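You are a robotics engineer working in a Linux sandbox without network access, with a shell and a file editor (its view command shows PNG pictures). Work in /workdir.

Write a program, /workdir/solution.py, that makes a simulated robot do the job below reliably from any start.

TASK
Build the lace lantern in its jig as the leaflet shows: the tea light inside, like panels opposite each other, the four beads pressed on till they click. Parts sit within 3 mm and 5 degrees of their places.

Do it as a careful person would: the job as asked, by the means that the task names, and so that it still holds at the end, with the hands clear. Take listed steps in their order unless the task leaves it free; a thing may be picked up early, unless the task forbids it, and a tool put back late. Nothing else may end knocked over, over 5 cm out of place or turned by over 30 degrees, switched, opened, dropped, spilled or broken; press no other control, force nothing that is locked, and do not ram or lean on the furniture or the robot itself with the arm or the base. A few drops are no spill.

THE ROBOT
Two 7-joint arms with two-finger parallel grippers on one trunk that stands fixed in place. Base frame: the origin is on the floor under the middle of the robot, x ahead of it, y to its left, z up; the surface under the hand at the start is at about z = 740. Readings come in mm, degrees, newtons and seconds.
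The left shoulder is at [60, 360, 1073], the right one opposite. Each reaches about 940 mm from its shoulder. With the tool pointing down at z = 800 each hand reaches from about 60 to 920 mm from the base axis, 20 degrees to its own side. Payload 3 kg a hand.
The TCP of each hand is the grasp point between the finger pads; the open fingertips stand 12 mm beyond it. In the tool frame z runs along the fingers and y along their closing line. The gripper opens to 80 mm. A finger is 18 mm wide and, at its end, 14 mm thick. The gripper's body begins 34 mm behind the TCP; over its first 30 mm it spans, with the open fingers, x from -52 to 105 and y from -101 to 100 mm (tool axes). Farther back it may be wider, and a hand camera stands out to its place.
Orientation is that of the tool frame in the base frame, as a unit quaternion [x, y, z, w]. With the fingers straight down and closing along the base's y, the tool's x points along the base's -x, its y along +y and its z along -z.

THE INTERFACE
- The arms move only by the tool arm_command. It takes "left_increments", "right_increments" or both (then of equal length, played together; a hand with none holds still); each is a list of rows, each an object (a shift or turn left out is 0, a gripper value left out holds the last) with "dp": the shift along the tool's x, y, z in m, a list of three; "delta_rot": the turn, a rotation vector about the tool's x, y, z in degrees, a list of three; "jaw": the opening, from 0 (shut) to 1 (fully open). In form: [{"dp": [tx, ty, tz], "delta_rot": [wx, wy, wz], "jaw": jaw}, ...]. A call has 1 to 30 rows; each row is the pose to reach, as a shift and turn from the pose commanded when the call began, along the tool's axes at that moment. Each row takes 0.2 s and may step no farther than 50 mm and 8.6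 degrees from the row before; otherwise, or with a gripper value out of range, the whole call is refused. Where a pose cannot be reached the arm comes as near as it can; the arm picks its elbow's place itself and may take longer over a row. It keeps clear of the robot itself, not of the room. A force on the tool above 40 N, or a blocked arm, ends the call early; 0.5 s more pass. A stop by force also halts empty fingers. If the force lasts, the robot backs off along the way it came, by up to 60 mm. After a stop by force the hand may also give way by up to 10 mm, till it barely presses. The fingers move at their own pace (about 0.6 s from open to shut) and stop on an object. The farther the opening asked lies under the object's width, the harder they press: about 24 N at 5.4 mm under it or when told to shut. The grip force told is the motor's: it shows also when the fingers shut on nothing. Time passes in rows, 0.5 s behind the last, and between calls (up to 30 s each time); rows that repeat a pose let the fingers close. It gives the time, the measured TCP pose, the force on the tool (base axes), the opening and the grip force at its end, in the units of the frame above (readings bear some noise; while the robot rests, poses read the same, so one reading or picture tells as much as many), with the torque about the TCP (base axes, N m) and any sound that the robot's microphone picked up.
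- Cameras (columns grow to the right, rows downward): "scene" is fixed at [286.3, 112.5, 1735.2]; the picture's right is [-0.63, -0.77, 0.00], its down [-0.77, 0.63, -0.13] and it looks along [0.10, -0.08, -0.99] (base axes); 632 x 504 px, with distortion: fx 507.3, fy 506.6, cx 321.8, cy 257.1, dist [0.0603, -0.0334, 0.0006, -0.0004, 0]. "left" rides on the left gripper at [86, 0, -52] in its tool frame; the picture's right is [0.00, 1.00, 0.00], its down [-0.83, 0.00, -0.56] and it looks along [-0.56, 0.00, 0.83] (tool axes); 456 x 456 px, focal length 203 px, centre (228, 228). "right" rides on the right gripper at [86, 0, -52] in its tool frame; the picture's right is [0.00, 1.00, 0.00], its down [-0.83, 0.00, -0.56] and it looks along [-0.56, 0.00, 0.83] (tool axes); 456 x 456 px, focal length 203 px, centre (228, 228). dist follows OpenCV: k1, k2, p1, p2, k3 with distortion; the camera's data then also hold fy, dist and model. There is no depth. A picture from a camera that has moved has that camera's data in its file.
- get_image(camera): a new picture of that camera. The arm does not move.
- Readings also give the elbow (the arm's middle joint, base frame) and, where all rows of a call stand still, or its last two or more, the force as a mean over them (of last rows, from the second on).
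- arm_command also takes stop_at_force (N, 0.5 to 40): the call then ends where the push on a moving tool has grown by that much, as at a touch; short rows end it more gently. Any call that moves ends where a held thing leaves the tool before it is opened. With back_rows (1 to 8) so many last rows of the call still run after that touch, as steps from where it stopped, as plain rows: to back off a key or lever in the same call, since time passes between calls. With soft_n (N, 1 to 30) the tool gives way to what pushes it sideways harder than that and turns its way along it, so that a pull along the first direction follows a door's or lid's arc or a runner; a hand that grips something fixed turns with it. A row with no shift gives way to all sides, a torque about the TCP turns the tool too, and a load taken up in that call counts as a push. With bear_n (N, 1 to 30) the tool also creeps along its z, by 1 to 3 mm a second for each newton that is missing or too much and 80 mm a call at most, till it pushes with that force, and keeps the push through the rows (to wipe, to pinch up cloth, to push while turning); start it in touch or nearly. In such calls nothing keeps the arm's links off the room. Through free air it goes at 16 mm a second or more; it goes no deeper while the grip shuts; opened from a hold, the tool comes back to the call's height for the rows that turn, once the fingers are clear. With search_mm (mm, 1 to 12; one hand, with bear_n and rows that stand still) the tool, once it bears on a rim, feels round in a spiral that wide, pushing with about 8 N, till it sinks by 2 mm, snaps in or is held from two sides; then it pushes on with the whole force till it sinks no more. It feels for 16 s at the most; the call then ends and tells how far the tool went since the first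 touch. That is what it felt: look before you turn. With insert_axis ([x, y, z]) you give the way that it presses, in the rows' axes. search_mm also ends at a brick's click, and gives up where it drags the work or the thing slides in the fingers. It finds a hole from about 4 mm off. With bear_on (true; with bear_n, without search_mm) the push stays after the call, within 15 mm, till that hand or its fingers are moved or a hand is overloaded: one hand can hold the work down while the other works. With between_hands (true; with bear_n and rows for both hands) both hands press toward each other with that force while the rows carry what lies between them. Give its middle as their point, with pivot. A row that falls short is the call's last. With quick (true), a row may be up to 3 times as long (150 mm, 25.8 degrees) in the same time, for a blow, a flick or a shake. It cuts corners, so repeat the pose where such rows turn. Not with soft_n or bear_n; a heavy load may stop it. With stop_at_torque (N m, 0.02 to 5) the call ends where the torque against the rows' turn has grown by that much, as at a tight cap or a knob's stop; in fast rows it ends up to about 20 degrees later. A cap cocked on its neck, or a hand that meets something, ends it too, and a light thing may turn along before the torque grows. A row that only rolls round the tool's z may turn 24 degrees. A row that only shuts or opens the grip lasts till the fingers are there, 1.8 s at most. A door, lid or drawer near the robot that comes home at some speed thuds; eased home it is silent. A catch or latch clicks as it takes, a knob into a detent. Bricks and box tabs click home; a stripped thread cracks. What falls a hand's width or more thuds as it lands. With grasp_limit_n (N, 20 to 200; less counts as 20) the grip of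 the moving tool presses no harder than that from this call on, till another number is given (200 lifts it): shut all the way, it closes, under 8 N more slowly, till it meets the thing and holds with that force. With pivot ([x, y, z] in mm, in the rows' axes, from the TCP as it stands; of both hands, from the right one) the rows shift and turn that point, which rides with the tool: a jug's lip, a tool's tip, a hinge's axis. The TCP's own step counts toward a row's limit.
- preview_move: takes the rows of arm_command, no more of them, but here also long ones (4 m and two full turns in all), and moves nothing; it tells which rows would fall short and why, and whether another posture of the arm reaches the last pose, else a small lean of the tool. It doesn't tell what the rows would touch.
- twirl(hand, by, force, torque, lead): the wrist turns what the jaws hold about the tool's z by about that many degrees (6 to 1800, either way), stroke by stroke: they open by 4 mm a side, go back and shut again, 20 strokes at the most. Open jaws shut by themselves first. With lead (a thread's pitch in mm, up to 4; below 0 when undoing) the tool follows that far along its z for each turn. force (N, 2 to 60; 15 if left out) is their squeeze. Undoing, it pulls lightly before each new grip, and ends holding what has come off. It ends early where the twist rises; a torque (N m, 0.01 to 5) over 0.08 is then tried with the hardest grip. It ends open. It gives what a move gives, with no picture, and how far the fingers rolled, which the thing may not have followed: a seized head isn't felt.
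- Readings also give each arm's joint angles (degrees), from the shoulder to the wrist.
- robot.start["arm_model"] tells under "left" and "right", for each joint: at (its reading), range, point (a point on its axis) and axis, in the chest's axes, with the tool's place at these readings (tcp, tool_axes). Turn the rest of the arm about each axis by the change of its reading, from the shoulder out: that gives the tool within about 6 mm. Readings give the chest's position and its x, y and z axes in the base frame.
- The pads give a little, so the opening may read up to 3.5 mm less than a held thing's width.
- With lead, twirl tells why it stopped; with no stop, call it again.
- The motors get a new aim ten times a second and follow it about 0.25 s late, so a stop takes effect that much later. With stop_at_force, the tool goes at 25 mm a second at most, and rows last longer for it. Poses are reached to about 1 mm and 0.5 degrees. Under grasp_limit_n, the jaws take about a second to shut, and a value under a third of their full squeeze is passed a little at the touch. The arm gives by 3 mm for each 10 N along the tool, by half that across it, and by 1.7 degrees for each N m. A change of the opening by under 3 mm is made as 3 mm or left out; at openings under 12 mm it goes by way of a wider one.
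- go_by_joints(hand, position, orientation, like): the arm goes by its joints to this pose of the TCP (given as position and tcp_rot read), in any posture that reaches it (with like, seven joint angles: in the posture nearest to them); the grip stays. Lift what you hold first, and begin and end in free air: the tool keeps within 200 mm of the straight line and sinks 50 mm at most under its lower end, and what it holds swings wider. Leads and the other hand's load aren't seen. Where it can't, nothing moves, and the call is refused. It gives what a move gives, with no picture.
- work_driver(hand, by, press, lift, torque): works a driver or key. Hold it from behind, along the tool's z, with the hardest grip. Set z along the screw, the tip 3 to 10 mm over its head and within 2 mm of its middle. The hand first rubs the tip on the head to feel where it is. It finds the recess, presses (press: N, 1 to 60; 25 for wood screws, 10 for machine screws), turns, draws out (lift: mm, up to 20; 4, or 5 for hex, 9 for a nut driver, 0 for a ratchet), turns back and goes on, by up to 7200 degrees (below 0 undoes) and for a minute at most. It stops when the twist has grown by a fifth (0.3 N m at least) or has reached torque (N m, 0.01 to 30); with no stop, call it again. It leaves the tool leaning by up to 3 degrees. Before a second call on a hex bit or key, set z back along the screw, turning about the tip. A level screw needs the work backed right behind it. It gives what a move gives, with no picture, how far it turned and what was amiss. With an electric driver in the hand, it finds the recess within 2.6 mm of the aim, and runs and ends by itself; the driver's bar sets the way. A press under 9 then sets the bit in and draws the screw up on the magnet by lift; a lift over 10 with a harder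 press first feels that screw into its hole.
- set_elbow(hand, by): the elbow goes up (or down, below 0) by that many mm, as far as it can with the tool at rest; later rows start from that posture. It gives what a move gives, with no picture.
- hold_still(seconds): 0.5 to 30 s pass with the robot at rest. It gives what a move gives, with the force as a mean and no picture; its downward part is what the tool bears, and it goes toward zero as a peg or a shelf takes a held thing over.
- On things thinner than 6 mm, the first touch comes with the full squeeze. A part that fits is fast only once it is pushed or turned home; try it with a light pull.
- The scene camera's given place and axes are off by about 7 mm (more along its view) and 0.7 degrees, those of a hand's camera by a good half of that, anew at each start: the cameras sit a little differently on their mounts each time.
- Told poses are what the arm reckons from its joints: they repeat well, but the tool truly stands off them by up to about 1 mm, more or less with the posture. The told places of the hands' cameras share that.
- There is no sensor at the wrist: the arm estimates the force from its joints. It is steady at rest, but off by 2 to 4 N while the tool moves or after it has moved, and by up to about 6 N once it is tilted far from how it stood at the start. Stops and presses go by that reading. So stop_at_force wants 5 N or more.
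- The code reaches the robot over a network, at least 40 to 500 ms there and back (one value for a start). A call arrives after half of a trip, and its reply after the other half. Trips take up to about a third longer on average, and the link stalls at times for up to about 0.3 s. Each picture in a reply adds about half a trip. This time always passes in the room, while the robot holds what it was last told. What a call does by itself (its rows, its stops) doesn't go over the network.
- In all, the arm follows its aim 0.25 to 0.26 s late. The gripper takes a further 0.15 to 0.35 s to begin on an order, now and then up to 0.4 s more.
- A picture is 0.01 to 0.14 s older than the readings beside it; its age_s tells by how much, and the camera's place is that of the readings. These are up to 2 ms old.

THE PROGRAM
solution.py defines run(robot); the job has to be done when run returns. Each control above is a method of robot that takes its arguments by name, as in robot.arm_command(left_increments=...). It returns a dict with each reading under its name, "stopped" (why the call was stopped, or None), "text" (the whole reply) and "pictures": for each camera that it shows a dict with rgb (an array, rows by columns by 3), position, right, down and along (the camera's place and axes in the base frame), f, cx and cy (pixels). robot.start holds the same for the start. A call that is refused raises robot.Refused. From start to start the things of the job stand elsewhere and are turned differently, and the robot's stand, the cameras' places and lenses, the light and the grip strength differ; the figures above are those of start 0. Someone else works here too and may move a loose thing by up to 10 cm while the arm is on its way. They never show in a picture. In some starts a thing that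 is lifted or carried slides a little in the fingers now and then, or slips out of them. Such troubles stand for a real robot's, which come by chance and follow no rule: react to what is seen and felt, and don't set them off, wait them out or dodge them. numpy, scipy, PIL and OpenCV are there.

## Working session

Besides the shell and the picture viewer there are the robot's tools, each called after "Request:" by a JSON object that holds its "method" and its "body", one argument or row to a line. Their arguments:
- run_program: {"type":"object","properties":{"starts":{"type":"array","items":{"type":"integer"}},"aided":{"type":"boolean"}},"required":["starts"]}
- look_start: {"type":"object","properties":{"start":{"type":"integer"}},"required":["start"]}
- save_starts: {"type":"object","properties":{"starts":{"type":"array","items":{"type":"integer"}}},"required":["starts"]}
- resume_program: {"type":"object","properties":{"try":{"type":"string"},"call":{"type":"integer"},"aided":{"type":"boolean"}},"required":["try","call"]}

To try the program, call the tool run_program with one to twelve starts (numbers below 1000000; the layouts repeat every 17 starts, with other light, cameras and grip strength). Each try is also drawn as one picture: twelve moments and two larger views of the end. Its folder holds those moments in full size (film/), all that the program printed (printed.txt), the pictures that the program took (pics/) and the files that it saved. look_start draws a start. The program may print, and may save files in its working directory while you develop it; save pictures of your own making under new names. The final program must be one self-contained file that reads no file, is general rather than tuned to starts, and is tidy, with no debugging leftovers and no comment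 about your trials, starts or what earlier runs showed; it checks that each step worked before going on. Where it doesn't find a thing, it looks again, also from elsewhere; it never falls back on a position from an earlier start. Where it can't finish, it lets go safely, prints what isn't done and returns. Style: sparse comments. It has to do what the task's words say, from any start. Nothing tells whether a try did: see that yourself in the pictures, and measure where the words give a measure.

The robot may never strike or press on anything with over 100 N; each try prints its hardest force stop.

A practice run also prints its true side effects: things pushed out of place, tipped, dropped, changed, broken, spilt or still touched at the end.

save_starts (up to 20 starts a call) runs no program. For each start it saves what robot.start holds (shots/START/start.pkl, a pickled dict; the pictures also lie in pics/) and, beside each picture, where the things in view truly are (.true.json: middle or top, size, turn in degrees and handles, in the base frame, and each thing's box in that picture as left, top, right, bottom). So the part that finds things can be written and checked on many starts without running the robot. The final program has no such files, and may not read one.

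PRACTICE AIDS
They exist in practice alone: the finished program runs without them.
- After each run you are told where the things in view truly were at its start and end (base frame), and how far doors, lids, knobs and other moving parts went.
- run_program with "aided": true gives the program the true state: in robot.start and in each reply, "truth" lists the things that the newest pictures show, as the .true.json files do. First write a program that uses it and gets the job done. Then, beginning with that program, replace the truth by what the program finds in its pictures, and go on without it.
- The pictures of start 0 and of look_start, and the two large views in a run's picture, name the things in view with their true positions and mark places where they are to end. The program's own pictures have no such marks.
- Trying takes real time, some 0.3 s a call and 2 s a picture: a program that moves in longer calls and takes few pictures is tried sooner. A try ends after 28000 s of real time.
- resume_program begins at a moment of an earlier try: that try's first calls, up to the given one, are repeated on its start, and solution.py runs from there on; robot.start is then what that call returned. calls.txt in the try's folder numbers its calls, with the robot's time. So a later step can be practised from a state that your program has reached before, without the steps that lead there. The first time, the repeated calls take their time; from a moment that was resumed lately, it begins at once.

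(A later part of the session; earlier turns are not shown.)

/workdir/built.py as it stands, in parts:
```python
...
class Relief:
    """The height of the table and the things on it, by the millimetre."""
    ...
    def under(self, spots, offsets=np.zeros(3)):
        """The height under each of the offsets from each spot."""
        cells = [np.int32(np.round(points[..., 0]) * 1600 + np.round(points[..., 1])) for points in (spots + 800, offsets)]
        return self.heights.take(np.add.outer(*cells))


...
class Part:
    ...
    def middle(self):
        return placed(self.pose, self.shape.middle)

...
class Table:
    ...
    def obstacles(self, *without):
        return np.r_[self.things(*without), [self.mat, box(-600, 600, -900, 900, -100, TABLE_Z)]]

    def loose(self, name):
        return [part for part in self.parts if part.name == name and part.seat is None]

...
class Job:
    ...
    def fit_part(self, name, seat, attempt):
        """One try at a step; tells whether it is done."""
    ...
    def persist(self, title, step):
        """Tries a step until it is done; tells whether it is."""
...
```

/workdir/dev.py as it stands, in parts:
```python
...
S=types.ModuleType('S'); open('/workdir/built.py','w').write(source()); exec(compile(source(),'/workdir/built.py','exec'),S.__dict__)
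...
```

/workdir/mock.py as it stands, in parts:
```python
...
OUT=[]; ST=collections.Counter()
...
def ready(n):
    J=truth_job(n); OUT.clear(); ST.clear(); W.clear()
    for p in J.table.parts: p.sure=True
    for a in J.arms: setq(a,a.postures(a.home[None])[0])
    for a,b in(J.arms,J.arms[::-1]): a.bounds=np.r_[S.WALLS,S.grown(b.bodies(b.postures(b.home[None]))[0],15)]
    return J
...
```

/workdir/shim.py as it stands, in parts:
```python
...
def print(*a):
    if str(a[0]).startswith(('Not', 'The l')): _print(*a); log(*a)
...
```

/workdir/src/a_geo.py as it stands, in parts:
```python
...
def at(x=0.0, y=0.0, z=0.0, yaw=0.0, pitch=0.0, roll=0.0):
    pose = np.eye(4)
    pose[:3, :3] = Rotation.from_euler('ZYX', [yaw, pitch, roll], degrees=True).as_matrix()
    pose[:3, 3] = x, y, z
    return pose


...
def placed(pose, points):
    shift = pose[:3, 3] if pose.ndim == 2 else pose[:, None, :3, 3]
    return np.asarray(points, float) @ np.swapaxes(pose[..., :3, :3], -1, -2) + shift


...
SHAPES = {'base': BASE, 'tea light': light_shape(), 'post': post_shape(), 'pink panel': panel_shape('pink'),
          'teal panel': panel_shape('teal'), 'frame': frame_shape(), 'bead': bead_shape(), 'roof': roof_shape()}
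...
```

```bash
cd /workdir && cat src/f_job.py
```

```text
# The job

CAMERA = np.array([[0, -0.829, -0.559, 86], [1, 0, 0, 0], [0, -0.559, 0.829, -52], [0, 0, 0, 1]])


def camera_on(target, distance, yaw, lean):
    """The tool pose from which the camera sees the target clear of the fingers."""
    pose = tool_pose((0, 0, 0), yaw, lean)
    return at(*(target - placed(pose, CAMERA[:3, 3] + distance * np.array([-0.375, 0, 0.927])))) @ pose


class Job:
    def __init__(self, robot):
        self.robot, self.readings = robot, dict(robot.start)
        self.arms = [Arm(robot, self.readings, 'left', 1), Arm(robot, self.readings, 'right', -1)]
        self.table = Table()
        self.overview, self.vain_hunts, self.doubted = None, collections.Counter(), []

    def other(self, arm):
        return self.arms[arm is self.arms[0]]

    def look(self, arm):
        picture = self.robot.get_image(camera=arm.name)['pictures'][arm.name]
        return View(picture, arm, [(each, each.told @ hand_boxes(each.opening)) for each in self.arms])

    # Moving

    def move(self, arm, end, opening=80):
        """Takes a hand to a pose round everything else; an empty one takes the opening on the way."""
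        opening = arm.opening if arm.load else opening
        for whim, margin in ((0, 15), (0, 7), (1, 12), (2, 7)):
            if apart(end, arm.pose) < 3 and abs(opening - arm.opening) < 4:
                return
            router = Router(arm, self.other(arm), self.table.obstacles(arm.load), max(opening, arm.opening), margin)
            way = router.find(end, whim)
            if not way:
                continue
            with contextlib.suppress(Refusal):
                if way[0].cost:
                    arm.go(way[0].pose, step=30)
                for stop in way[1:]:
                    arm.swing(stop.pose, stop.joints, 3 * (margin < 15))
                if not arm.load and abs(opening - arm.opening) > 3:
                    arm.set_jaw(opening)
                if apart(end, arm.pose) > 3:
                    arm.go(end, step=30)
                return
        raise Setback('the arm finds no way there')

    def travel(self, arm, end, opening=80):
        self.move(self.other(arm), self.other(arm).home)
        self.move(arm, end, opening)

    def withdraw(self):
        """Takes both hands out of the way, the outer one first if it can."""
        outer, inner = sorted(self.arms, key=lambda arm: -arm.side * arm.pose[1, 3])
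        with contextlib.suppress(Setback):
            self.move(outer, outer.home)
        self.move(inner, inner.home)
        self.move(outer, outer.home)
        return True

    def watch(self, holder, end):
        """Brings the idle hand to where it sees best how the part sits between the other hand's pads."""
        arm, part, tool = self.other(holder), holder.load, holder.pose
        part.pose = tool @ holder.grip
        target = 0.7 * placed(part.pose, part.shape.middle * 0.5) + 0.3 * placed(end @ holder.grip, part.shape.middle * 0.5)
        poses = np.array([camera_on(target, distance, -yaw * arm.side, lean) for yaw in range(-15, 136, 15)
                          for distance, lean in ((240, 45), (270, 30), (290, 48), (320, 32), (380, 25))])
        poses = poses[np.isfinite(arm.strain(poses))]
        busy = holder.bodies(holder.postures(raised(end, np.linspace(0, (tool - end)[2, 3] + 10, 3)), holder.joints), 50)
        bodies, merits = arm.bodies(arm.postures(poses)), []
        poses = poses[(clearance(bodies, busy.reshape(-1, 4, 4), 60.0) > BERTH + 3) & (clearance(bodies, self.table.obstacles(part)) > 18)]
        for pose in poses:
            camera = Camera(pose @ CAMERA, np.r_[tool @ hand_boxes(holder.opening), pose @ hand_boxes(80)])
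            points, _, _, length, gradient = camera.edges(part.shape, part.pose, self.table.things(part))
            slopes = jacobian(tool, points, gradient)[:, [0, 2, 4]]
            merits.append(np.linalg.slogdet(slopes.T * length @ slopes + np.eye(3))[1])
        for k in np.argsort(merits - arm.strain(poses) / 4)[::-1][:8]:
            with contextlib.suppress(Setback):
                self.move(arm, poses[k])
                log('watch', merits[k], max(merits), untwist(poses[k] @ CAMERA)[:3], arm.joints.round())  #dbg
                if holder.reaches(end):
                    return
        self.move(arm, arm.home)

    # Looking round

    def tour(self, arm, stops):
        """Pictures from those of the poses that the arm gets to."""
        views = []
        for pose in stops:
            with contextlib.suppress(Setback):
                self.travel(arm, pose)
                views.append(self.look(arm))
        if len(views) < len(stops): log('tour', len(views), len(stops))  #dbg
        return views

    def views_of(self, target, distance):
        """Pictures of a place from several sides, from no nearer than the distance."""
        arm, obstacles, stops = self.arms[int(target[1] < 0)], self.table.obstacles(), []
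        things = self.table.things()
        things = things[clearance(things[:, None], (at(*target) @ column(1, -1, 1))[None]) > 3]
        for yaw in (55, -5, -65, -125):
            poses = np.array([camera_on(target, distance + more, yaw * arm.side, lean)
                              for more in (0, 40, 80, 130) for lean in (10, -10, 25)])
            poses = poses[np.isfinite(arm.strain(poses)) & (clearance(poses[:, None] @ hand_boxes(80), obstacles, 25.0) > 20)]
            eyes = (poses @ CAMERA)[:, :3, 3]
            stops += [pose for pose, eye in zip(poses, eyes) if first_hit(eye, (target - eye)[None], things)[0] > 1][:1]
        if len(stops) < 2:
            stops += [camera_on(target, 330, yaw * arm.side, -15) for yaw in (0, -90)]
        return self.tour(arm, stops)

    def find_base(self):
        for x, y in ((540, 200), (470, 140), (620, 260)):
            views = []
            for arm in self.arms:
                pose = inv(arm.kit) @ tool_pose((x, y * arm.side, 1120), 0, -20)
                arm.go(at(z=(pose - arm.pose)[2, 3]) @ arm.pose)
                arm.swing(pose, arm.postures(pose[None])[0])
                views.append(self.look(arm))
                views[-1].block(NOTHING)
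            poses = resting_poses(BASE, at(z=-MAT_Z), views, around((0, 0), 250), self.table.mat)
            for score, pose in search(BASE, poses, views, NOTHING):
                log('base', score, untwist(pose))  #dbg
                if score > 0.25:
                    pose = misfit(BASE, np.eye(4), at(*pose[:2, 3], 0, untwist(pose)[5]))[0]
                    for arm in self.arms:
                        arm.kit = arm.kit @ pose
                    return views
        raise Setback('the base is not to be seen')

    def prepare(self):
        """Finds the base, calibrates each hand's camera on it and surveys the table."""
        self.table = Table()
        views = self.find_base()
        unknown = [box(-250, 150, -400, 400, MAT_Z, 115), box(150, 400, -400, 400, MAT_Z, 60), box(240, 400, -400, 400, 60, 240)]
        self.table.fixtures += unknown
        for arm in self.arms:
            stops = [tool_pose((x, y * arm.side, z), 0, lean) for x, y, z, lean in ((30, 230, 230, -20), (100, 165, 215, -34), (30, 90, 230, -20))]
            stops += [camera_on(np.zeros(3), 240, yaw * arm.side, lean) for yaw, lean in ((65, -5), (0, 20), (-70, -5))]
            stops += [camera_on(80 * UP, 300, -50 * arm.side, 30)]
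            views += self.tour(arm, stops)
            calibrate(arm, [view for view in views if view.arm is arm])
            log('cal', arm.name, untwist(arm.kit), untwist(arm.mount), [norm(v.own_error[:3, 3]).round(2) for v in views if v.arm is arm])  #dbg
        del self.table.fixtures[-len(unknown):]
        self.table.survey(views)
        for arm, idle in (self.arms, self.arms[::-1]):
            arm.bounds = np.r_[WALLS, grown(idle.bodies(idle.postures(idle.home[None]))[0], 15)]
        keep('survey', self, views)  #dbg
        return True

    def examine(self, name, place, hints=()):
        """The best match of a part in close looks at a place, if there is any."""
        radius = SHAPES[name].radius
        views = self.views_of(place, 110 + 2.5 * radius)
        hints = [pose for pose in hints if norm(placed(pose, SHAPES[name].middle) - place) < 2 * radius + 30]
        keep('examine', self, views, name=name, place=place, hints=hints)  #dbg
        return self.table.spot(name, views, around(place, 25 + radius), 1, True, hints)

    def sightings(self, name, leads, hints):
        """Matches of a missing part at the leads, and then all over the table from there outward."""
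        for place in leads:
            yield from self.examine(name, place, hints)
        for place in sorted(grid([-120, 110], [-280, -95, 95, 280], [10]), key=lambda place: norm(place - (leads + [UP])[0])):
            views = self.views_of(place, 260)
            keep('hunt', self, views, name=name, place=place)  #dbg
            for part in self.table.spot(name, views, around(place, 150), 2, True):
                yield from self.examine(name, part.middle, [part.pose])

    def admit(self, sightings):
        """Takes the first clear sighting of a part, or else the best fair one; tells whether there was one."""
        seen = self.table.ghosts = []
        for part in sightings:
            seen.append(part)
            if part.score > CLEAR + 0.03:
                break
        self.table.ghosts = []
        best = max(seen, key=lambda part: part.score, default=None)
        if not best or best.score < KINDS[best.name].least:
            return False
        best.sure = True
        self.table.parts.append(best)
        return True

    def take_stock(self, needed, seat):
        """Makes sure of doubtful parts and looks for missing ones, since they may lie in the way."""
        table, before = self.table, self.overview
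        self.withdraw()
        self.overview = self.robot.get_image(camera='scene')['pictures']['scene']
        for part in [part for part in table.parts if not part.sure]:
            table.parts.remove(part)
            if not self.admit(self.examine(part.name, part.middle, [part.pose])):
                table.forget(part)
        for name, kind in KINDS.items():
            while sum(part.name == name for part in table.parts) < kind.count and self.vain_hunts[name] < 1 + 2 * (name == needed):
                leads, hints, lost = [], [seat] * (name == needed), table.lost.pop(name, None)
                if lost and before:
                    vacated = grown(lost.pose @ lost.shape.boxes, 12)
                    leads = changed_places(before, self.overview, self.arms[0].kit, table.obstacles(), vacated)[:3]
                    leads += lost.trail + [lost.middle]
                    hints.append(lost.pose)
                    keep('leads', self, [], name=name, scenes=(before['number'], self.overview['number']), vacated=vacated)  #dbg
                log('hunt', name, *leads)  #dbg
                leads += [placed(seat, kind.shape.middle)] * (name == needed)
                self.vain_hunts[name] += not self.admit(self.sightings(name, leads, hints))

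    def lantern_views(self):
        """A picture from each hand, tied to the base."""
        views = [self.look(arm) for arm in self.arms]
        for view in views:
            anchor(view, self.table.things(self.table.base))
        return views

    # Taking a part

    def take(self, plan):
        """Looks at the part once more from just above, and grips it."""
        arm, part, table = plan.arm, plan.part, self.table
        log('plan', part.name, arm.name, plan.cost, plan.opening, part.middle, 'grip', untwist(inv(part.pose) @ plan.grasp)[:3], 'lean', np.degrees(np.arccos(-0.9999999 * np.array([plan.grasp[2, 2], (plan.goal @ inv(part.pose) @ plan.grasp)[2, 2]]))))  #dbg
        arm.mishaps.append(plan.grasp)
        self.travel(arm, at(z=40) @ plan.grasp, plan.opening)
        views = [self.look(arm)]
        score, pose = table.follow(part, views, 1.5)
        rest = at(*-part.pose[:2, 3], -ground(part.middle, table.mat)) @ part.pose
        nearby = resting_poses(part.shape, rest, views, around(part.middle, 40 + part.shape.radius), table.mat)
        nearby = search(part.shape, nearby, views, table.things(part))
        log('hover', part.score, score, untwist(pose @ inv(part.pose) @ at(*part.middle)) - np.r_[part.middle, 0, 0, 0], 'nearby', *[(s, (p - part.pose)[:3, 3]) for s, p in nearby])  #dbg
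        keep('hover', self, views, part=part, pose=pose)  #dbg
        if score < 0.4 * min(part.score, 0.6) or any(other > score + 0.15 and misfit(part.shape, there, pose)[1] > 4 for other, there in nearby):
            if all(norm(part.middle - place) > 4 for place in self.doubted):
                self.doubted.append(part.middle)
                table.forget(part)
                raise Setback('it is no longer where it was')
            pose = part.pose
        shift = placed(pose, part.shape.middle) - part.middle
        pose = at(*np.clip(shift[:2], -4, 4)) @ part.pose if part.shape.round or pose[2, 2] < 0.99 else pose
        grasp, part.pose = pose @ inv(part.pose) @ plan.grasp, pose
        arm.go(at(z=40) @ grasp)
        part.sure = False
        if arm.play(arm.path(grasp, step=6), stop_at_force=8) and arm.pose[2, 3] > grasp[2, 3] + 2:
            raise Setback('the hand met something on the way down')
        arm.settle(np.zeros(3), grasp[:3, 3], 1.0, 1.0)
        if shortfall(plan.width):
            arm.lower(4.5, 5, 1)
        arm.set_jaw(0)
        log('grip', arm.opening, untwist(inv(grasp) @ arm.pose))  #dbg
        if not max(plan.width - 4, 0.5) < arm.opening < plan.width + (2.5 if pose[2, 2] > 0.5 else 6):
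            arm.set_jaw(plan.opening)
            raise Setback('the fingers did not get it')
        arm.grip = inv(arm.pose) @ pose
        arm.grip[1, 3] = (inv(grasp) @ pose)[1, 3]
        arm.load, arm.origin, part.sure = part, pose, True
        arm.mishaps.pop()

    def carry(self, arm, pose):
        """Takes the held part to a pose."""
        arm.lift(16, 8)
        self.travel(arm, pose @ inv(arm.grip))

    def release(self, arm):
        arm.load.pose = arm.pose @ arm.grip
        arm.set_jaw(max(arm.opening + 12, 14))
        arm.lift(45)

    def put_down(self, arm, pose):
        """Sets the held part down outside the lantern."""
        part = arm.load
        self.carry(arm, at(z=40) @ pose)
        arm.lower(44, 6)
        if part.name == 'post' and (arm.pose @ arm.grip - pose)[2, 3] > 6:
            arm.feel_in()
        self.release(arm)
        part.sure = False

    def move_into_the_open(self, part, seat):
        """Tells whether the hand could get at the part."""
        plan = plan_into_the_open(self.arms, self.table, part, seat)
        log('into the open', part.name, part.middle, plan and plan.cost)  #dbg
        if plan:
            self.take(plan)
            self.put_down(plan.arm, plan.goal)
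        return bool(plan)

    def nudge(self, part):
        """Pushes a part out of a corner where the fingers cannot close on it; tells whether there was a way."""
        plan = plan_nudge(self.arms, self.table, part)
        part.sure = False
        if plan:
            arm, opening, start, end, pose = plan
            log('nudge', part.name, part.middle, arm.name, opening, untwist(start), end[:3, 3], placed(pose, part.shape.middle))  #dbg
            arm.mishaps.append(start)
            self.travel(arm, at(z=40) @ start, opening)
            if arm.play(arm.path(start, step=5), stop_at_force=7):
                raise Setback('the hand met something')
            if 'panel' in part.name:
                arm.lower(5, 5, 1)
            shift = (end - start)[:3, 3]
            if not arm.play(arm.path(at(*shift) @ arm.pose, step=3), stop_at_force=9):
                part.pose = pose
            arm.go(at(*UP - 3 * unit(shift)) @ arm.pose)
            arm.lift(45)
        return bool(plan)

    def make_room(self):
        """Moves a part that the lantern would hem in, if the hand can get at one; tells whether it did."""
        for name in TOPPING:
            seat = dict(STEPS)[name]
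            for part in self.table.loose(name):
                if part.hemmed is None:
                    part.hemmed = hemmed_in(self.arms, self.table, part, seat)
                if part.hemmed and self.move_into_the_open(part, seat):
                    return True
        return False

    # Setting it in

    def measure(self, arm):
        part, tool = arm.load, arm.pose
        part.pose = tool @ arm.grip
        views = self.lantern_views()
        part.pose = self.table.held_pose(part, tool, views)
        keep('measure', self, views, part=part, pose=part.pose, tool=tool, grip=arm.grip)  #dbg
        arm.grip = inv(tool) @ part.pose
        return views

    def start_panel(self, arm, goal, side):
        """One lower corner into its groove, then the other, so that the panel's length need not fit at once."""
        def tool(x, z, tilt):
            return goal @ at(side * (37.5 + x), 0, POST_TOP + z, 0, side * tilt) @ at(-side * 37.5) @ inv(arm.grip)
        start, corner = tool(-1.2, 2.5, 3.5), placed(arm.grip, [side * 15, 0, 0])
        arm.go(at(z=2) @ start, start)
        arm.settle(corner, placed(start, corner), 0.4, 1.0)
        stops = [tool(-1.2, -2, 3.5), tool(1, -2.5, 3.5), tool(1, -8, 3.5), tool(0, -14, 0)]
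        return not arm.play(arm.path(*stops, step=1.6, turn=0.9), stop_at_force=5)

    def insert(self, arm, goal, attempt):
        """Lowers the held part into its seat; tells whether it went all the way."""
        name, depth = arm.load.name, KINDS[arm.load.name].depth

        def height():
            return (arm.pose @ arm.grip)[2, 3] - goal[2, 3] - shortfall(arm.opening)
        arm.snapped = False
        if 'panel' in name:
            if not self.start_panel(arm, goal, np.sign(goal[:3, 0] @ arm.pose[:3, 0]) * (-1) ** attempt):
                log('no start', height())  #dbg
                return False
            arm.lower(height() - 5, 10, 4)
            arm.lower(min(height(), 8) + 4, 7)
        else:
            arm.go(at(z=depth + 3) @ goal @ inv(arm.grip))
            arm.settle(arm.grip[:3, 3], goal[:3, 3] + (depth + 3) * UP, 0.4, 1.0)
            arm.lower(height() + 5, 6)
        log('height', height())  #dbg
        if name in ('post', 'bead') and height() > 6 and not arm.snapped:
            arm.feel_in()
            log('searched', height(), untwist(inv(goal) @ arm.pose @ arm.grip))  #dbg
        if name == 'bead':
            for force in (20, 30):
                if height() < 6 and not arm.snapped:
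                    arm.lower(0.4 * force + 2, force)
                    log('pressed', height(), arm.snapped)  #dbg
            return arm.snapped or height() < 3
        return height() < min(depth / 2, 4)

    def set_in(self, arm, seat):
        """Carries the held part over its seat, measures it there and sets it in."""
        part, kind = arm.load, KINDS[arm.load.name]
        self.carry(arm, at(z=kind.depth + 32) @ seat)
        self.watch(arm, at(z=shortfall(arm.opening)) @ seat @ inv(arm.grip))
        for attempt in range(6):
            self.measure(arm)
            seat = misfit(part.shape, part.pose, seat)[0]
            arm.go(at(z=kind.depth + 7) @ seat @ inv(arm.grip))
            goal = self.table.goal(part, seat, self.measure(arm))
            aside = 0.45 * min(attempt, 3) * (attempt > 1) * np.array([np.cos(2.4 * attempt), np.sin(2.4 * attempt)])
            if self.insert(arm, at(*aside) @ goal, attempt):
                return
            arm.lift(seat[2, 3] + kind.depth + 20 - (arm.pose @ arm.grip)[2, 3], 10)
        raise Setback('it would not go in')

    def press_home(self, arm, part):
        """Pushes a bead that sits on its pin, or a panel that stands in its grooves, home with the fingertips."""
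        bead, heading = part.name == 'bead', np.degrees(np.arctan2(*part.pose[1::-1, 1]))
        top = placed(part.pose, 2 * part.shape.middle)
        tips = np.array([tool_pose(top + (17 if bead else 17 + shortfall(75)) * UP, heading + yaw) for yaw in range(0, 360, 45 if bead else 180)])
        tip = tips[np.argmin(arm.strain(tips))]
        self.travel(arm, at(z=20) @ tip, 0)
        arm.go(tip, step=8)
        for force in (20, 32) if bead else (7,):
            if not arm.snapped:
                arm.lower(arm.pose[2, 3] - top[2] - 12 + 0.4 * force, force)
        arm.lift(45)

    def fetch(self, name, seat):
        """Takes the handiest part of a kind, and gives the plan for it; or else makes one handier."""
        table, loose = self.table, self.table.loose(name)
        if not loose:
            raise Setback('it is not to be found')
        plans = [best_plan(self.arms, part, part.pose, seat, table.obstacles(part)) for part in loose]
        plan = min(plans, key=lambda plan: plan.cost + apart(at(*plan.part.middle), at(*seat[:3, 3])) / 100 * (name == 'bead') - 100 * plan.part.in_the_way)
        if plan.cost > (8 if name == 'bead' else 15) and self.move_into_the_open(plan.part, seat):
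            return None
        if np.isinf(plan.cost):
            if any(self.nudge(part) for part in loose):
                return None
            raise Setback('the hand cannot get at it')
        self.take(plan)
        return plan

    def fit_part(self, name, seat, attempt):
        """One try at a step; tells whether it is done."""
        table, kind = self.table, KINDS[name]
        self.take_stock(name, seat)
        for part in table.loose(name):
            if np.less(misfit(part.shape, part.pose, seat)[1:], (2.0, 3.0)).all() and name != 'bead':
                part.seat = seat
                return True
        if name in WALLING and attempt < 8 and self.make_room():
            return False
        plan = self.fetch(name, seat)
        if not plan:
            return False
        arm, part = plan.arm, plan.part
        arm.mishaps.append(plan.goal @ inv(arm.grip))
        self.set_in(arm, plan.goal)
        arm.mishaps.pop()
        self.release(arm)
        part.pose, part.sure = plan.goal, False
        if shortfall(plan.width) or (name == 'bead' and not arm.snapped):
            self.press_home(arm, part)
        part.seat = plan.goal
        views = self.lantern_views()
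        score = table.check(part, views)
        log('placed', score)  #dbg
        keep('placed', self, views, part=part, pose=part.pose)  #dbg
        part.sure = arm.snapped if name == 'bead' else score > 0.7 * kind.least
        if not part.sure:
            raise Setback('it does not sit in its place')
        return True

    def free_the_hands(self):
        """Gives up on what has been dropped, and puts back what is still held."""
        for arm in self.arms:
            if arm.load and arm.dropped:
                arm.load.pose, arm.load.trail = arm.origin, [arm.pose[:3, 3] * (1, 1, 0)]
                self.table.forget(arm.load)
                arm.load = None
            if arm.load:
                self.put_down(arm, arm.origin)

    def persist(self, title, step):
        """Tries a step until it is done; tells whether it is."""
        log('==', title, self.readings['time_s'])  #dbg
        for attempt in range(16):
            try:
                self.free_the_hands()
                if step(attempt):
                    return True
            except Setback as setback:
                log('SETBACK', title, setback)  #dbg
                print(f'{title}: {setback}')
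        return False

    def build(self):
        steps = list(STEPS)
        if self.persist('survey', lambda attempt: self.prepare()):
            while steps and self.persist(steps[0][0], functools.partial(self.fit_part, *steps[0])):
                del steps[0]
        self.persist('clearing the hands', lambda attempt: self.withdraw())
        print('Not done: ' + ', '.join(name for name, _ in steps) if steps else 'The lantern is built.')


def run(robot):
    Job(robot).build()
```

```bash
cd /workdir && cat mock.py x_drop.py build.py shim.py lg.py x_restore.py; cat dev.py
```

```text
from dev import *
import collections
from numpy.linalg import inv,norm
OUT=[]; ST=collections.Counter()
def setq(a,q):
    T=a.linkage.tools(q[None])[0]; a.readings[a.name+'_joint angles']=list(q); a.readings[a.name+'_position']=list(T[:3,3]); a.readings[a.name+'_tcp_rot']=list(S.Rotation.from_matrix(T[:3,:3]).as_quat())
def play(a,poses,jaw=None,**o):
    if jaw is not None:
        a.readings[a.name+'_gripper_width']=jaw if jaw or not a.want else a.want-0.5; return False
    q=a.joints
    for P in poses[::-1][::3][::-1]:
        n=a.postures(P[None],q)[0]
        if np.isnan(n[0]): ST['short']+=1; return False
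        q=n; setq(a,q)
    return False
def swing(a,pose,q,more=0):
    ST['swings']+=1
    pl=a.linkage.tools(np.linspace(a.joints,q,13))[:,:3,3]; b=norm(pl-np.linspace(pl[0],pl[-1],13),axis=1).max(); ST['legs']+=1+int(np.sqrt(b/50))
    setq(a,q)
S.Arm.play=play; S.Arm.swing=swing; S.Arm.reaches=lambda a,p:True; S.Arm.want=0
find=S.Router.find
def f2(r,end,whim):
    w=find(r,end,whim); ST['via']+=len(w)>2
    if r.arm.load: ST['zmax']=max(ST['zmax'],int(max(s.pose[2,3] for s in w)))
    return w
S.Router.find=f2
def take(J,plan):
    a,p=plan.arm,plan.part
    lean=lambda T:np.degrees(np.arccos(-0.999999*T[2,2]))
    OUT.append(f"{p.name[:4]}{a.name[0].upper()}{plan.cost:.0f}"+(f"({lean(plan.grasp):.0f}/{lean(plan.goal@inv(p.pose)@plan.grasp):.0f})" if plan.cost>4 else ''))
    a.mishaps.append(plan.grasp); J.travel(a,S.at(z=40)@plan.grasp,plan.opening); a.go(plan.grasp); a.want=plan.width; a.set_jaw(0); a.want=0
    a.grip=inv(a.pose)@p.pose; a.load,a.origin=p,p.pose; a.mishaps.pop()
S.Job.take=take
def insert(J,a,goal,attempt): a.go(goal@inv(a.grip)); a.snapped=True; return True
S.Job.insert=insert
S.Job.measure=lambda J,a:setattr(a.load,'pose',a.pose@a.grip)
S.Job.lantern_views=lambda J:[]
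S.Table.check=lambda *a:1; S.Table.goal=lambda t,p,seat,v:seat
S.Job.look=lambda J,a:None
def stock(J,*a):
    J.withdraw()
    for p in J.table.parts:
        if not p.sure:
            ST['views']=min(ST['views'] or 9,len(J.views_of(p.middle,110+2.5*p.shape.radius))); p.sure=True; p.hemmed=None
            if p.pose[2,2]>0.9: p.pose=S.at(*p.pose[:2,3],S.ground(p.middle,J.table.mat))
            else: p.pose=S.at(z=S.ground(p.middle,J.table.mat)-S.placed(p.pose,p.shape.points)[:,2].min())@p.pose
S.Job.take_stock=stock
S.Job.prepare=lambda J:True
def lg(*a):
    if a[0] in('SETBACK','NO WAY','SHORT','nudge'): OUT.append('['+' '.join(' '.join(str(x).split()) for x in a)[:150]+']')
    if a[0]=='watch': W.append((a[1],a[2],*a[4]))
S.log=lg; S.print=lambda *a: OUT.append(a[0]) if a[0].startswith('Not') else None
W=[]
def ready(n):
    J=truth_job(n); OUT.clear(); ST.clear(); W.clear()
    for p in J.table.parts: p.sure=True
    for a in J.arms: setq(a,a.postures(a.home[None])[0])
    for a,b in(J.arms,J.arms[::-1]): a.bounds=np.r_[S.WALLS,S.grown(b.bodies(b.postures(b.home[None]))[0],15)]
    return J
if __name__=='__main__':
    for n in map(int,sys.argv[1:]):
        J=ready(n); t=time.time(); J.build(); w=np.array(W)
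        print(n,round(time.time()-t),'s',dict(ST),'watch',len(w),'loss',(w[:,1]-w[:,0]).max().round(1),'j5',np.abs(w[:,6]).max(),'\n   ',*OUT[:32],flush=True)

_CAP = 1700
_ODDS = {'post': 0.0, 'tea light': 0.3, 'frame': 0.5, 'roof': 0.5, 'bead': 0.25, 'pink panel': 0.0, 'teal panel': 0.0}
_RND, _swing, _take, _DUE, _COUNT = np.random.default_rng(), Arm.swing, Job.take, [], collections.Counter()
def _take2(job, plan):
    _take(job, plan)
    n = plan.part.name
    _DUE[:] = [1] * int(_RND.random() < _ODDS[n] and _COUNT[n] < (2 if KINDS[n].count > 1 else 1))
def _swing2(arm, pose, joints, more=0):
    if arm.load and _DUE:
        _DUE.clear(); _COUNT[arm.load.name] += 1
        f = _RND.uniform(0, 0.9); q = arm.joints + f * (joints - arm.joints)
        _swing(arm, inv(arm.kit) @ arm.linkage.tools(q[None])[0], q)
        log('INJECT', arm.load.name, f, (arm.pose @ arm.grip)[:3, 3])
        load, arm.load = arm.load, None
        arm.play([arm.pose] * 4, arm.opening + 12); arm.play([arm.pose], 0)
        arm.load = load; arm.play([arm.pose])
    _swing(arm, pose, joints, more)
Arm.swing, Job.take = _swing2, _take2
import sys, glob
src=''.join(open(f).read() for f in sorted(glob.glob('/workdir/src/*.py')))
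if 'final' in sys.argv: src=''.join(l for l in src.splitlines(True) if not l.rstrip().endswith('#dbg'))
else: src+=open('/workdir/shim.py').read()+''.join(open(f).read() for f in sys.argv[1:])
compile(src,'solution.py','exec'); open('/workdir/solution.py','w').write(src); print(src.count('\n'),'lines')


import pickle as _pickle, traceback as _tb, time as _time
np.set_printoptions(precision=2, suppress=True, linewidth=250)
_KEPT, _CALLS, _F, _CAP, _print = [], [], [], 1400, print
def print(*a):
    if str(a[0]).startswith(('Not', 'The l')): _print(*a); log(*a)
def _fmt(a):
    if isinstance(a, (float, np.floating)): return '%.2f' % a
    if isinstance(a, (list, tuple)): return '[' + ', '.join(map(_fmt, a)) + ']'
    return ' '.join(str(a).split())
def log(*a):
    if not _F: _F.append(open('out.txt', 'w'))
    _print(len(_CALLS), *map(_fmt, a), file=_F[0]); _F[0].flush()
def keep(tag, job, views, part=None, **data):
    _KEPT.append(dict(tag=tag, call=len(_CALLS), arms={a.name: dict(kit=a.kit, mount=a.mount, offset=a.offset, birch=a.birch, side=a.side) for a in job.arms},
                      views=[dict(number=v.number, arm=v.arm.name, hands=[(a.name, h) for a, h in v.told_hands], own_error=v.own_error) for v in views],
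                      parts=[(p.name, p.pose.copy(), p.score, p.seat) for p in job.table.parts], part=job.table.parts.index(part) if part in job.table.parts else None,
                      fixtures=list(job.table.fixtures), mat=job.table.mat, **{'name': part and part.name, **data}))
_HARD = []
class _Rec:
    def __init__(s, robot): s.r, s.start, s.Refused = robot, robot.start, robot.Refused
    def __getattr__(s, name):
        def call(**kw):
            if len(_CALLS) > _CAP: raise RuntimeError('dev cap')
            out = getattr(s.r, name)(**kw)
            _CALLS.append((name, {k: v for k, v in kw.items() if 'increments' not in k}, dict(out, pictures={c: {k: v for k, v in p.items() if k != 'rgb'} for c, p in out['pictures'].items()})))
            for p in out['pictures'].values(): p['number'] = len(_CALLS)
            if 'hardest press' in out['text'] and 'hardest press' not in _CALLS[-2][2]['text'] and not _HARD: _HARD.append(1); log('HARD', out['text'].partition('hardest press')[2][:60])
            if 'heard' in out['text']: log('HEARD', [l for l in out['text'].split('\n') if l.startswith('heard')])
            return out
        return call
_run = run
def run(robot):
    import cProfile, resource
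    pr = cProfile.Profile()
    try:
        pr.runcall(_run, _Rec(robot))
    except Exception:
        log(_tb.format_exc()); _print(_tb.format_exc()[-300:])
    finally:
        log('cpu', _time.process_time(), resource.getrusage(0).ru_maxrss / 1e3); pr.dump_stats('prof.out')
        _pickle.dump(dict(kept=_KEPT, calls=_CALLS, start={k: v for k, v in robot.start.items() if k != 'pictures'}), open('log.pkl', 'wb'))
import sys,re,glob
# condensed log: lg.py RUNGLOB [from to]
for f in sorted(glob.glob(f'/workdir/runs/{sys.argv[1]}/out.txt')):
    print('##',f.split('/')[-2]); seen={}
    a,b=(int(sys.argv[2]),int(sys.argv[3])) if len(sys.argv)>3 else (0,1e9); full=len(sys.argv)>4
    for l in open(f):
        try: n=int(l.split()[0])
        except Exception: continue
        if not a<=n<=b: continue
        if not full and (n<37 or not re.search('SETBACK|STOPPED|REFUSED|SHORT|NO WAY|HARD|INJECT|thud|hunt|spot|nudge|Trace|cpu|Not done|no start|searched|the open|tour',l)): continue
        if ' spot ' in l:
            m=re.findall(r'\[(-?\d\.\d\d), \[([^\]]*)\]\]',l); l=l[:l.find('[')]+' '.join(f"{s}@"+','.join(f'{float(x):.0f}' for x in p.split()) for s,p in m[:2])
        l=re.sub(r'(\d+\.\d)\d(?=[ \]])',r'\1',l.strip()) if not full and ' spot ' not in l else l.strip()
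        key=re.sub(r'[-\d.]+','',l)[:30]+str(re.findall(r'-?\d+',l)[1:2]); seen[key]=seen.get(key,0)+1
        if seen[key]<=(99 if full or 'spot' in l else 3): print(l[:190 if full else 130])

def _restore(robot, run, call):
    d = _pickle.load(open(f'/workdir/runs/{run}/log.pkl', 'rb'))
    start = dict(d['start'])
    for c in d['calls'][:call]:
        if c[0] not in ('get_image', 'preview_move'): start.update(c[2])
    robot.start = start
    job = Job(robot)
    e = [e for e in d['kept'] if e['call'] <= call][-1]
    for a in job.arms: a.__dict__.update(e['arms'][a.name])
    for arm, idle in (job.arms, job.arms[::-1]):
        arm.bounds = np.r_[WALLS, grown(idle.bodies(idle.postures(idle.home[None]))[0], 15)]
    t = job.table; t.parts = [Part(*p) for p in e['parts']]; t.base = t.parts[0]; t.fixtures = list(e['fixtures']); t.mat = e['mat']
    for p in t.parts: p.sure = True
    return job
import os
os.environ.update(OMP_NUM_THREADS="1",OPENBLAS_NUM_THREADS="1")
import sys, types, pickle, glob, time, numpy as np, cv2
from mont import montage
np.set_printoptions(precision=2,suppress=True,linewidth=220)
def source(): return ''.join(open(f).read() for f in sorted(glob.glob('/workdir/src/*.py')))
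S=types.ModuleType('S'); open('/workdir/built.py','w').write(source()); exec(compile(source(),'/workdir/built.py','exec'),S.__dict__)
def load(run): return pickle.load(open(f'/workdir/runs/{run}/log.pkl','rb'))
def draw(view,items,scale=3,crop=None,boxes=None,gain=1.0,label=None,rot=True):
    im=cv2.resize(np.clip(view.rgb[...,::-1]*gain,0,255).astype(np.uint8),None,fx=scale,fy=scale,interpolation=cv2.INTER_CUBIC)
    allp=[]
    for shape,T in items:
        P,g,off,w=S.edge_matches(view,shape,T,np.zeros((0,4,4)) if boxes is None else boxes,1.5)
        uv=view.pixels(view.local(P)).T; allp.append(view.pixels(view.local(S.placed(T,shape.points))).T)
        for q,o,ww in zip(uv,off,w):
            cv2.circle(im,tuple(np.round(((q+.5)*scale-.5)*16).astype(int)),16,(0,255,0) if abs(o)<.6 and ww>.05 else (0,0,255),-1,cv2.LINE_AA,4)
    if crop:
        a=allp[0]; c=((a.min(0)+a.max(0))/2*scale).astype(int); c=np.clip(c,crop//2,im.shape[0]-crop//2)
        im=im[c[1]-crop//2:c[1]+crop//2,c[0]-crop//2:c[0]+crop//2]
    im=cv2.rotate(im,cv2.ROTATE_180) if rot else im.copy()
    if label: cv2.putText(im,label,(4,14),0,0.45,(0,255,255),1)
    return im
class A:
    def __init__(s,n): s.name=n; s.kit=S.at(550,0,766); s.mount=np.eye(4); s.offset=np.zeros(3); s.told=np.eye(4); s.birch=np.array([0.03,-0.09])
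def oldview(entry,arms):
    tag,h,pic,st=entry; hands=[]
    for n,a in arms.items():
        T=S.at(*st[n+'_position']); T[:3,:3]=S.Rotation.from_quat(st[n+'_tcp_rot']).as_matrix()
        hands.append((a,T@S.hand_boxes(st[n+'_gripper_width'])))
    v=S.View(pic,arms[h],hands); v.tag=tag; v.st=st
    v.tool=S.at(*st[h+'_position']); v.tool[:3,:3]=S.Rotation.from_quat(st[h+'_tcp_rot']).as_matrix()
    v.lever=v.told[:3,3]-v.tool[:3,3]
    return v
NONE=np.zeros((0,4,4))

KIND={'post':'post','pink lace':'pink panel','teal lace':'teal panel','tea light':'tea light','frame':'frame','roof':'roof','bead':'bead'}
def truth_parts(tr,B):
    out=[]
    for t in tr:
        k=[v for n,v in KIND.items() if n in t['name']]
        if not k: continue
        k=k[0]; c=np.array(t['centre'])-B; z=t['foot_top_z'][0]-B[2]+(12 if k=='post' else 0)
        out.append((k,S.at(c[0],c[1],z,t['yaw'])))
    return out
def setup(n):
    L=load(f'011_start{n}'); B,d=pickle.load(open('/workdir/cal11.pkl','rb'))[n]; arms={h:A(h) for h in d}
    for h in d: arms[h].__dict__.update(d[h])
    V=[oldview(l,arms) for l in L]
    for v in V[:14]: S.anchor(v,NONE)
    tr={}
    for l in L[:14]:
        for t in l[3]['truth']: tr[(t['name'],tuple(t['centre']))]=t
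    return B,arms,V,truth_parts(tr.values(),B)
def arms0():
    arms={h:A(h) for h in('left','right')}
    arms['right'].kit=S.at(503.6,-15.2,766.4,-.35); arms['right'].mount=S.twist([3.3,2.1,-6.9,-.28,0,-.28])
    arms['left'].kit=S.at(502.5,-13.5,765.3,-.23); arms['left'].mount=S.twist([1.4,1.45,5.14,.18,-.03,.35])
    return arms
S.log=lambda *a: None; S.keep=lambda *a,**k: None
class Run:
    def __init__(s,run):
        s.dir=glob.glob(f'/workdir/runs/{run}')[0]; d=pickle.load(open(s.dir+'/log.pkl','rb')); s.kept,s.calls=d['kept'],d['calls']
        fs=sorted((f for f in glob.glob(s.dir+'/pics/*.png') if not f.split('/')[-1].startswith('000')),key=lambda f:int(f.split('/')[-1].split('_')[0]))
        ns=[k+1 for k,c in enumerate(s.calls) if c[2]['pictures']]; assert len(ns)==len(fs),(len(ns),len(fs)); s.files=dict(zip(ns,fs))
    def pic(s,number,cam):
        p=dict(s.calls[number-1][2]['pictures'][cam]); p['rgb']=cv2.imread(s.files[number])[...,::-1]; p['number']=number; return p
    def scene(s,k):
        e=s.kept[k] if isinstance(k,(int,np.integer)) else k
        job=S.Job.__new__(S.Job); job.readings=pickle.load(open('/workdir/shots/0/start.pkl','rb'))
        for c in s.calls[:e['call']]:
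            if c[0]!='get_image' and c[0]!='preview_move': job.readings.update(c[2])
        job.arms=[S.Arm(None,job.readings,n,a['side']) for n,a in e['arms'].items()]
        for a in job.arms: a.__dict__.update(e['arms'][a.name])
        arms={a.name:a for a in job.arms}; views=[]
        for v in e['views']:
            w=S.View(s.pic(v['number'],v['arm']),arms[v['arm']],[(arms[n],h) for n,h in v['hands']]); w.locate(S.untwist(v['own_error'])); views.append(w)
        t=job.table=S.Table(); t.parts=[S.Part(*p) for p in e['parts']]; t.base=t.parts[0]; t.fixtures=list(e['fixtures']); t.mat=e['mat']
        return e,job,views,(t.parts[e['part']] if e['part'] is not None else None)
    def at(s,call): return min(range(len(s.kept)),key=lambda k:abs(s.kept[k]['call']-call))
    def show(s,calls,out='/workdir/v/a.png',scale=2.5,crop=450,cols=4,gain=1.3):
        ims=[]
        for c in calls:
            e,job,views,part=s.scene(s.at(c))
            for v in views:
                items=[(S.SHAPES[e['name']],e['pose'])]
                ims.append(draw(v,items,scale,crop,job.table.things(part),gain,f"{e['call']} {e['tag']} {v.arm.name}"))
        montage(ims,out,cols)
def wire(view,boxes,scale=3,centre=None,crop=500,gain=1.1,col=(0,255,0)):
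    im=cv2.resize(np.clip(view.rgb[...,::-1]*gain,0,255).astype(np.uint8),None,fx=scale,fy=scale,interpolation=cv2.INTER_CUBIC)
    C=S.grid([-1,1],[-1,1],[-1,1]); px=lambda P:(view.pixels(view.local(P)).T+.5)*scale-.5
    for b in boxes:
        W=S.placed(b,C); q=px(W); z=S.placed(np.linalg.inv(view.pose),W)[:,2]
        for i in range(8):
            for j in range(i):
                if abs(C[i]-C[j]).sum()==2 and min(z[i],z[j])>10: cv2.line(im,tuple((q[i]*16).astype(int)),tuple((q[j]*16).astype(int)),col,1,cv2.LINE_AA,4)
    if centre is not None:
        c=np.clip(px(np.array([centre]))[0].astype(int),crop//2,im.shape[0]-crop//2); im=im[c[1]-crop//2:c[1]+crop//2,c[0]-crop//2:c[0]+crop//2]
    return cv2.rotate(im,cv2.ROTATE_180)
def truth_job(n):
    import json
    tr={}
    for f in glob.glob(f'/workdir/shots/{n}/pics/*.true.json'):
        d=json.load(open(f)); d=d if isinstance(d,list) else d.get('things',d.get('truth'))
        for t in d: tr[(t['name'],tuple(t['centre']))]=t
    tr=list(tr.values()); B=np.array([t['centre'] for t in tr if 'frame' in t['name']][0],float)+[110,-230,0]; B[2]=766
    class Rb: start=pickle.load(open(f'/workdir/shots/{n}/start.pkl','rb'))
    J=S.Job(Rb); J.leaf=(172,0); ly=0; T=J.table; T.mat=S.box(-188.5,108.5,-348,348,-26,-18)
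    for a in J.arms: a.kit=S.at(*B)
    for t in tr:
        c=np.array(t['centre'])-B
        if 'leaflet' in t['name']:
            yaw=t['yaw']+90; x=c[0]+np.tan(np.radians(yaw))*c[1]-np.tan(np.radians(30))*(c[2]+26)/np.cos(np.radians(yaw))
            J.leaf=x-LEAF,yaw; ly=c[1]-np.sin(np.radians(yaw))*100
    T.fixtures.append(S.at(J.leaf[0],0,-26,J.leaf[1],30)@S.at(y=ly)@S.box(0,60,-235,235,-40,305))
    for k,Q in truth_parts(tr,B):
        if k=='bead' and Q[2,3]<-26.6: Q=S.at(Q[0,3],Q[1,3],-18,{6:153,10:0}.get(n,int(c[1]*7)%360),90)@S.at(z=-9.8)
        if k in('bead','roof','tea light','frame'): T.parts.append(S.Part(k,Q))
    T.parts+=[S.Part('post',S.at(x,y,-4)) for x in (0,60) for y in (130,190)]+[S.Part(k+' panel',S.at(x,-160,-18,90)) for k,x in (('teal',-81),('pink',-29),('teal',23),('pink',75))]
    T.note_holders(); return J
LEAF=27
```

```bash
cd /workdir && cat > t40.py <<'EOF'
from mock import *
def case(n,name,pose,upto,label=''):
    J=ready(n); T=J.table; steps=list(S.STEPS)
    for nm,seat in steps[:upto]:
        p=T.loose(nm)[0]; p.pose=p.seat=seat
    p=T.loose(name)[0]
    rel=S.Relief(T.obstacles(p)); fill=S.placed(pose,p.shape.filling)
    lift=(rel.under(np.zeros((1,3)),fill)[0]-fill[:,2]).max(); p.pose=S.at(z=lift)@pose
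    nm,seat=steps[upto]; t=time.time(); tm=[]
    def step(a):
        t0=time.time(); r=J.fit_part(nm,seat,a); tm.append(round(time.time()-t0)); return r
    ok=J.persist(nm,step)
    print(n,label or name,p.middle.round() if 0 else S.placed(pose,p.shape.middle)[:2].round(),'OK' if ok else 'FAIL',tm,*[o[:90] for o in OUT[:9]],flush=True)
def lying(name,x,y,yaw,pitch=90,roll=0): return S.at(x,y,0,yaw)@S.at(pitch=pitch,roll=roll)@S.at(*-S.SHAPES[name].middle)
if __name__=='__main__':
    case(6,'tea light',lying('tea light',-108,112,40),0)
    case(6,'tea light',lying('tea light',-108,-40,200,180),0,'light upside')
    case(4,'roof',lying('roof',21,-131,30,122),14)
    case(4,'roof',lying('roof',-120,20,100,122),14)
    case(7,'bead',lying('bead',-77,48,0,0),13)
    case(5,'bead',lying('bead',-77,-104,50),13)
    case(1,'post',lying('post',-21,80,10),2)
    case(1,'post',lying('post',-120,40,70),3)
    case(2,'pink panel',lying('pink panel',-130,-40,20,0,90),5)
    case(2,'frame',lying('frame',-130,60,20,0),9)
EOF
timeout 560 python3 t40.py
```

```text
6 tea light [-108.  112.] OK [1, 1] tea L12(10/56) tea R2
6 light upside [-108.  -40.] OK [6, 2, 1] tea R13(60/30) tea L7(40/26) tea L2
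4 roof [  21. -131.] OK [1, 1, 0] roofL20(58/58) roofL14(62/35) roofL2
4 roof [-120.   20.] OK [1, 1] roofR19(72/25) roofR2
7 bead [-77.  48.] FAIL [] [SETBACK bead the hand cannot get at it] [SETBACK bead the hand cannot get at it] [SETBACK bead the hand cannot get at it] [SETBACK bead the hand cannot get at it] [SETBACK bead the hand cannot get at it] [SETBACK bead the hand cannot get at it] [SETBACK bead the hand cannot get at it] [SETBACK bead the hand cannot get at it] [SETBACK bead the hand cannot get at it]Traceback (most recent call last):
  File "/workdir/t40.py", line 21, in <module>
    case(5,'bead',lying('bead',-77,-104,50),13)
    ~~~~^^^^^^^^^^^^^^^^^^^^^^^^^^^^^^^^^^^^^^^
  File "/workdir/t40.py", line 12, in case
    ok=J.persist(nm,step)
  File "/workdir/built.py", line 1827, in persist
    if step(attempt):
       ~~~~^^^^^^^^^
  File "/workdir/t40.py", line 11, in step
    t0=time.time(); r=J.fit_part(nm,seat,a); tm.append(round(time.time()-t0)); return r
                      ~~~~~~~~~~^^^^^^^^^^^
  File "/workdir/built.py", line 1790, in fit_part
    plan = self.fetch(name, seat)
  File "/workdir/built.py", line 1771, in fetch
    if plan.cost > (8 if name == 'bead' else 15) and self.move_into_the_open(plan.part, seat):
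                                                     ~~~~~~~~~~~~~~~~~~~~~~~^^^^^^^^^^^^^^^^^
  File "/workdir/built.py", line 1650, in move_into_the_open
    self.take(plan)
    ~~~~~~~~~^^^^^^
  File "/workdir/mock.py", line 31, in take
    a.mishaps.append(plan.grasp); J.travel(a,S.at(z=40)@plan.grasp,plan.opening); a.go(plan.grasp); a.want=plan.width; a.set_jaw(0); a.want=0
                                  ~~~~~~~~^^^^^^^^^^^^^^^^^^^^^^^^^^^^^^^^^^^^^^
  File "/workdir/built.py", line 1421, in travel
    self.move(arm, end, opening)
    ~~~~~~~~~^^^^^^^^^^^^^^^^^^^
  File "/workdir/built.py", line 1404, in move
    way = router.find(end, whim)
  File "/workdir/mock.py", line 23, in f2
    w=find(r,end,whim); ST['via']+=len(w)>2
                                   ~~~^^^
TypeError: object of type 'NoneType' has no len()
```

```bash
cd /workdir && sed -i "s/w=find(r,end,whim); ST\['via'\]+=len(w)>2/w=find(r,end,whim)\n    if not w: return w\n    ST['via']+=len(w)>2/" mock.py && sed -i "s/\*\[o\[:90\] for o in OUT\[:9\]\]/*[o[:120] for o in list(dict.fromkeys(OUT))[:7]]/" t40.py && cat > t41.py <<'EOF'
from t40 import *
case(5,'bead',lying('bead',-77,-104,50),13)
case(1,'post',lying('post',-21,80,10),2)
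case(1,'post',lying('post',-120,40,70),3)
case(2,'pink panel',lying('pink panel',-130,-40,20,0,90),5)
case(2,'frame',lying('frame',-130,60,20,0),9)
EOF
timeout 560 python3 t41.py
```

```text
5 bead [ -77. -104.] FAIL [] beadR10(10/10) [NO WAY right [ -16. -30. -0. 143. -0. 67. -106.] [ -76.22 -103.07 39.15] [ 7. 11. 14. 164. -31. -4. 2.] 10 0 47.0 15] [NO WAY right [ 21. 17. 2. 162. -29. -9. 1.] [ 70.86 -280.86 39.28] [ -0. 18. -1. 145. -34. 12. 77.] 0 10 47.0 15] [NO WAY right [ 21. 17. 2. 162. -29. -9. 1.] [ 70.86 -280.86 39.28] [ -0. 18. -1. 145. -34. 12. 77.] 0 10 47.0 7] [NO WAY right [ 21. 17. 2. 162. -29. -9. 1.] [ 70.86 -280.86 39.28] [ -0. 18. -1. 145. -34. 12. 77.] 0 10 47.0 12] [SETBACK bead the arm finds no way there] [NO WAY right [ 12. 13. 9. 163. -30. -5. 2.] [ -76.22 -103.07 39.15] [ 7. 11. 14. 164. -31. -4. 2.] 0 0 47.0 15]
1 post [-21.  80.] OK [2, 4] beadL3 postL2
1 post [-120.   40.] OK [1, 6] beadR4(0/0) postL2
2 pink panel [-130.  -40.] OK [3] pinkR2
2 frame [-130.   60.] OK [3, 2] beadR6(10/10) framR2
```

```bash
cd /workdir && cat ed.py && sed -i 's/for whim, margin in ((0, 15), (0, 7), (1, 12), (2, 7)):/for whim, margin in ((0, 15), (0, 7), (1, 12), (2, 7), (0, 3)):/' src/f_job.py && cat > t41.py <<'EOF'
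from t40 import *
case(5,'bead',lying('bead',-77,-104,50),13)
EOF
timeout 560 python3 t41.py; python3 build.py
```

```text
def sub(f,a,b,n=1):
    f='/workdir/src/'+[x for x in __import__('os').listdir('/workdir/src') if x.startswith(f)][0]
    s=open(f).read(); assert s.count(a)==n,(f,a,s.count(a)); open(f,'w').write(s.replace(a,b))
def between(f,a,b,new):
    f='/workdir/src/'+[x for x in __import__('os').listdir('/workdir/src') if x.startswith(f)][0]
    s=open(f).read(); i=s.index(a); j=s.index(b,i+1) if b else len(s); open(f,'w').write(s[:i]+new+s[j:])
5 bead [ -77. -104.] OK [5, 2, 1] beadR10(10/10) [NO WAY right [ -16. -30. -0. 143. -0. 67. -106.] [ -76.22 -103.07 39.15] [ 7. 11. 14. 164. -31. -4. 2.] 10 0 47.0 15] [NO WAY right [ 21. 17. 2. 162. -29. -9. 1.] [ 70.86 -280.86 39.28] [ -0. 18. -1. 145. -34. 12. 77.] 0 10 47.0 15] [NO WAY right [ 21. 17. 2. 162. -29. -9. 1.] [ 70.86 -280.86 39.28] [ -0. 18. -1. 145. -34. 12. 77.] 0 10 47.0 7] [NO WAY right [ 21. 17. 2. 162. -29. -9. 1.] [ 70.86 -280.86 39.28] [ -0. 18. -1. 145. -34. 12. 77.] 0 10 47.0 12] beadR9(20/50) beadL4
1887 lines
```

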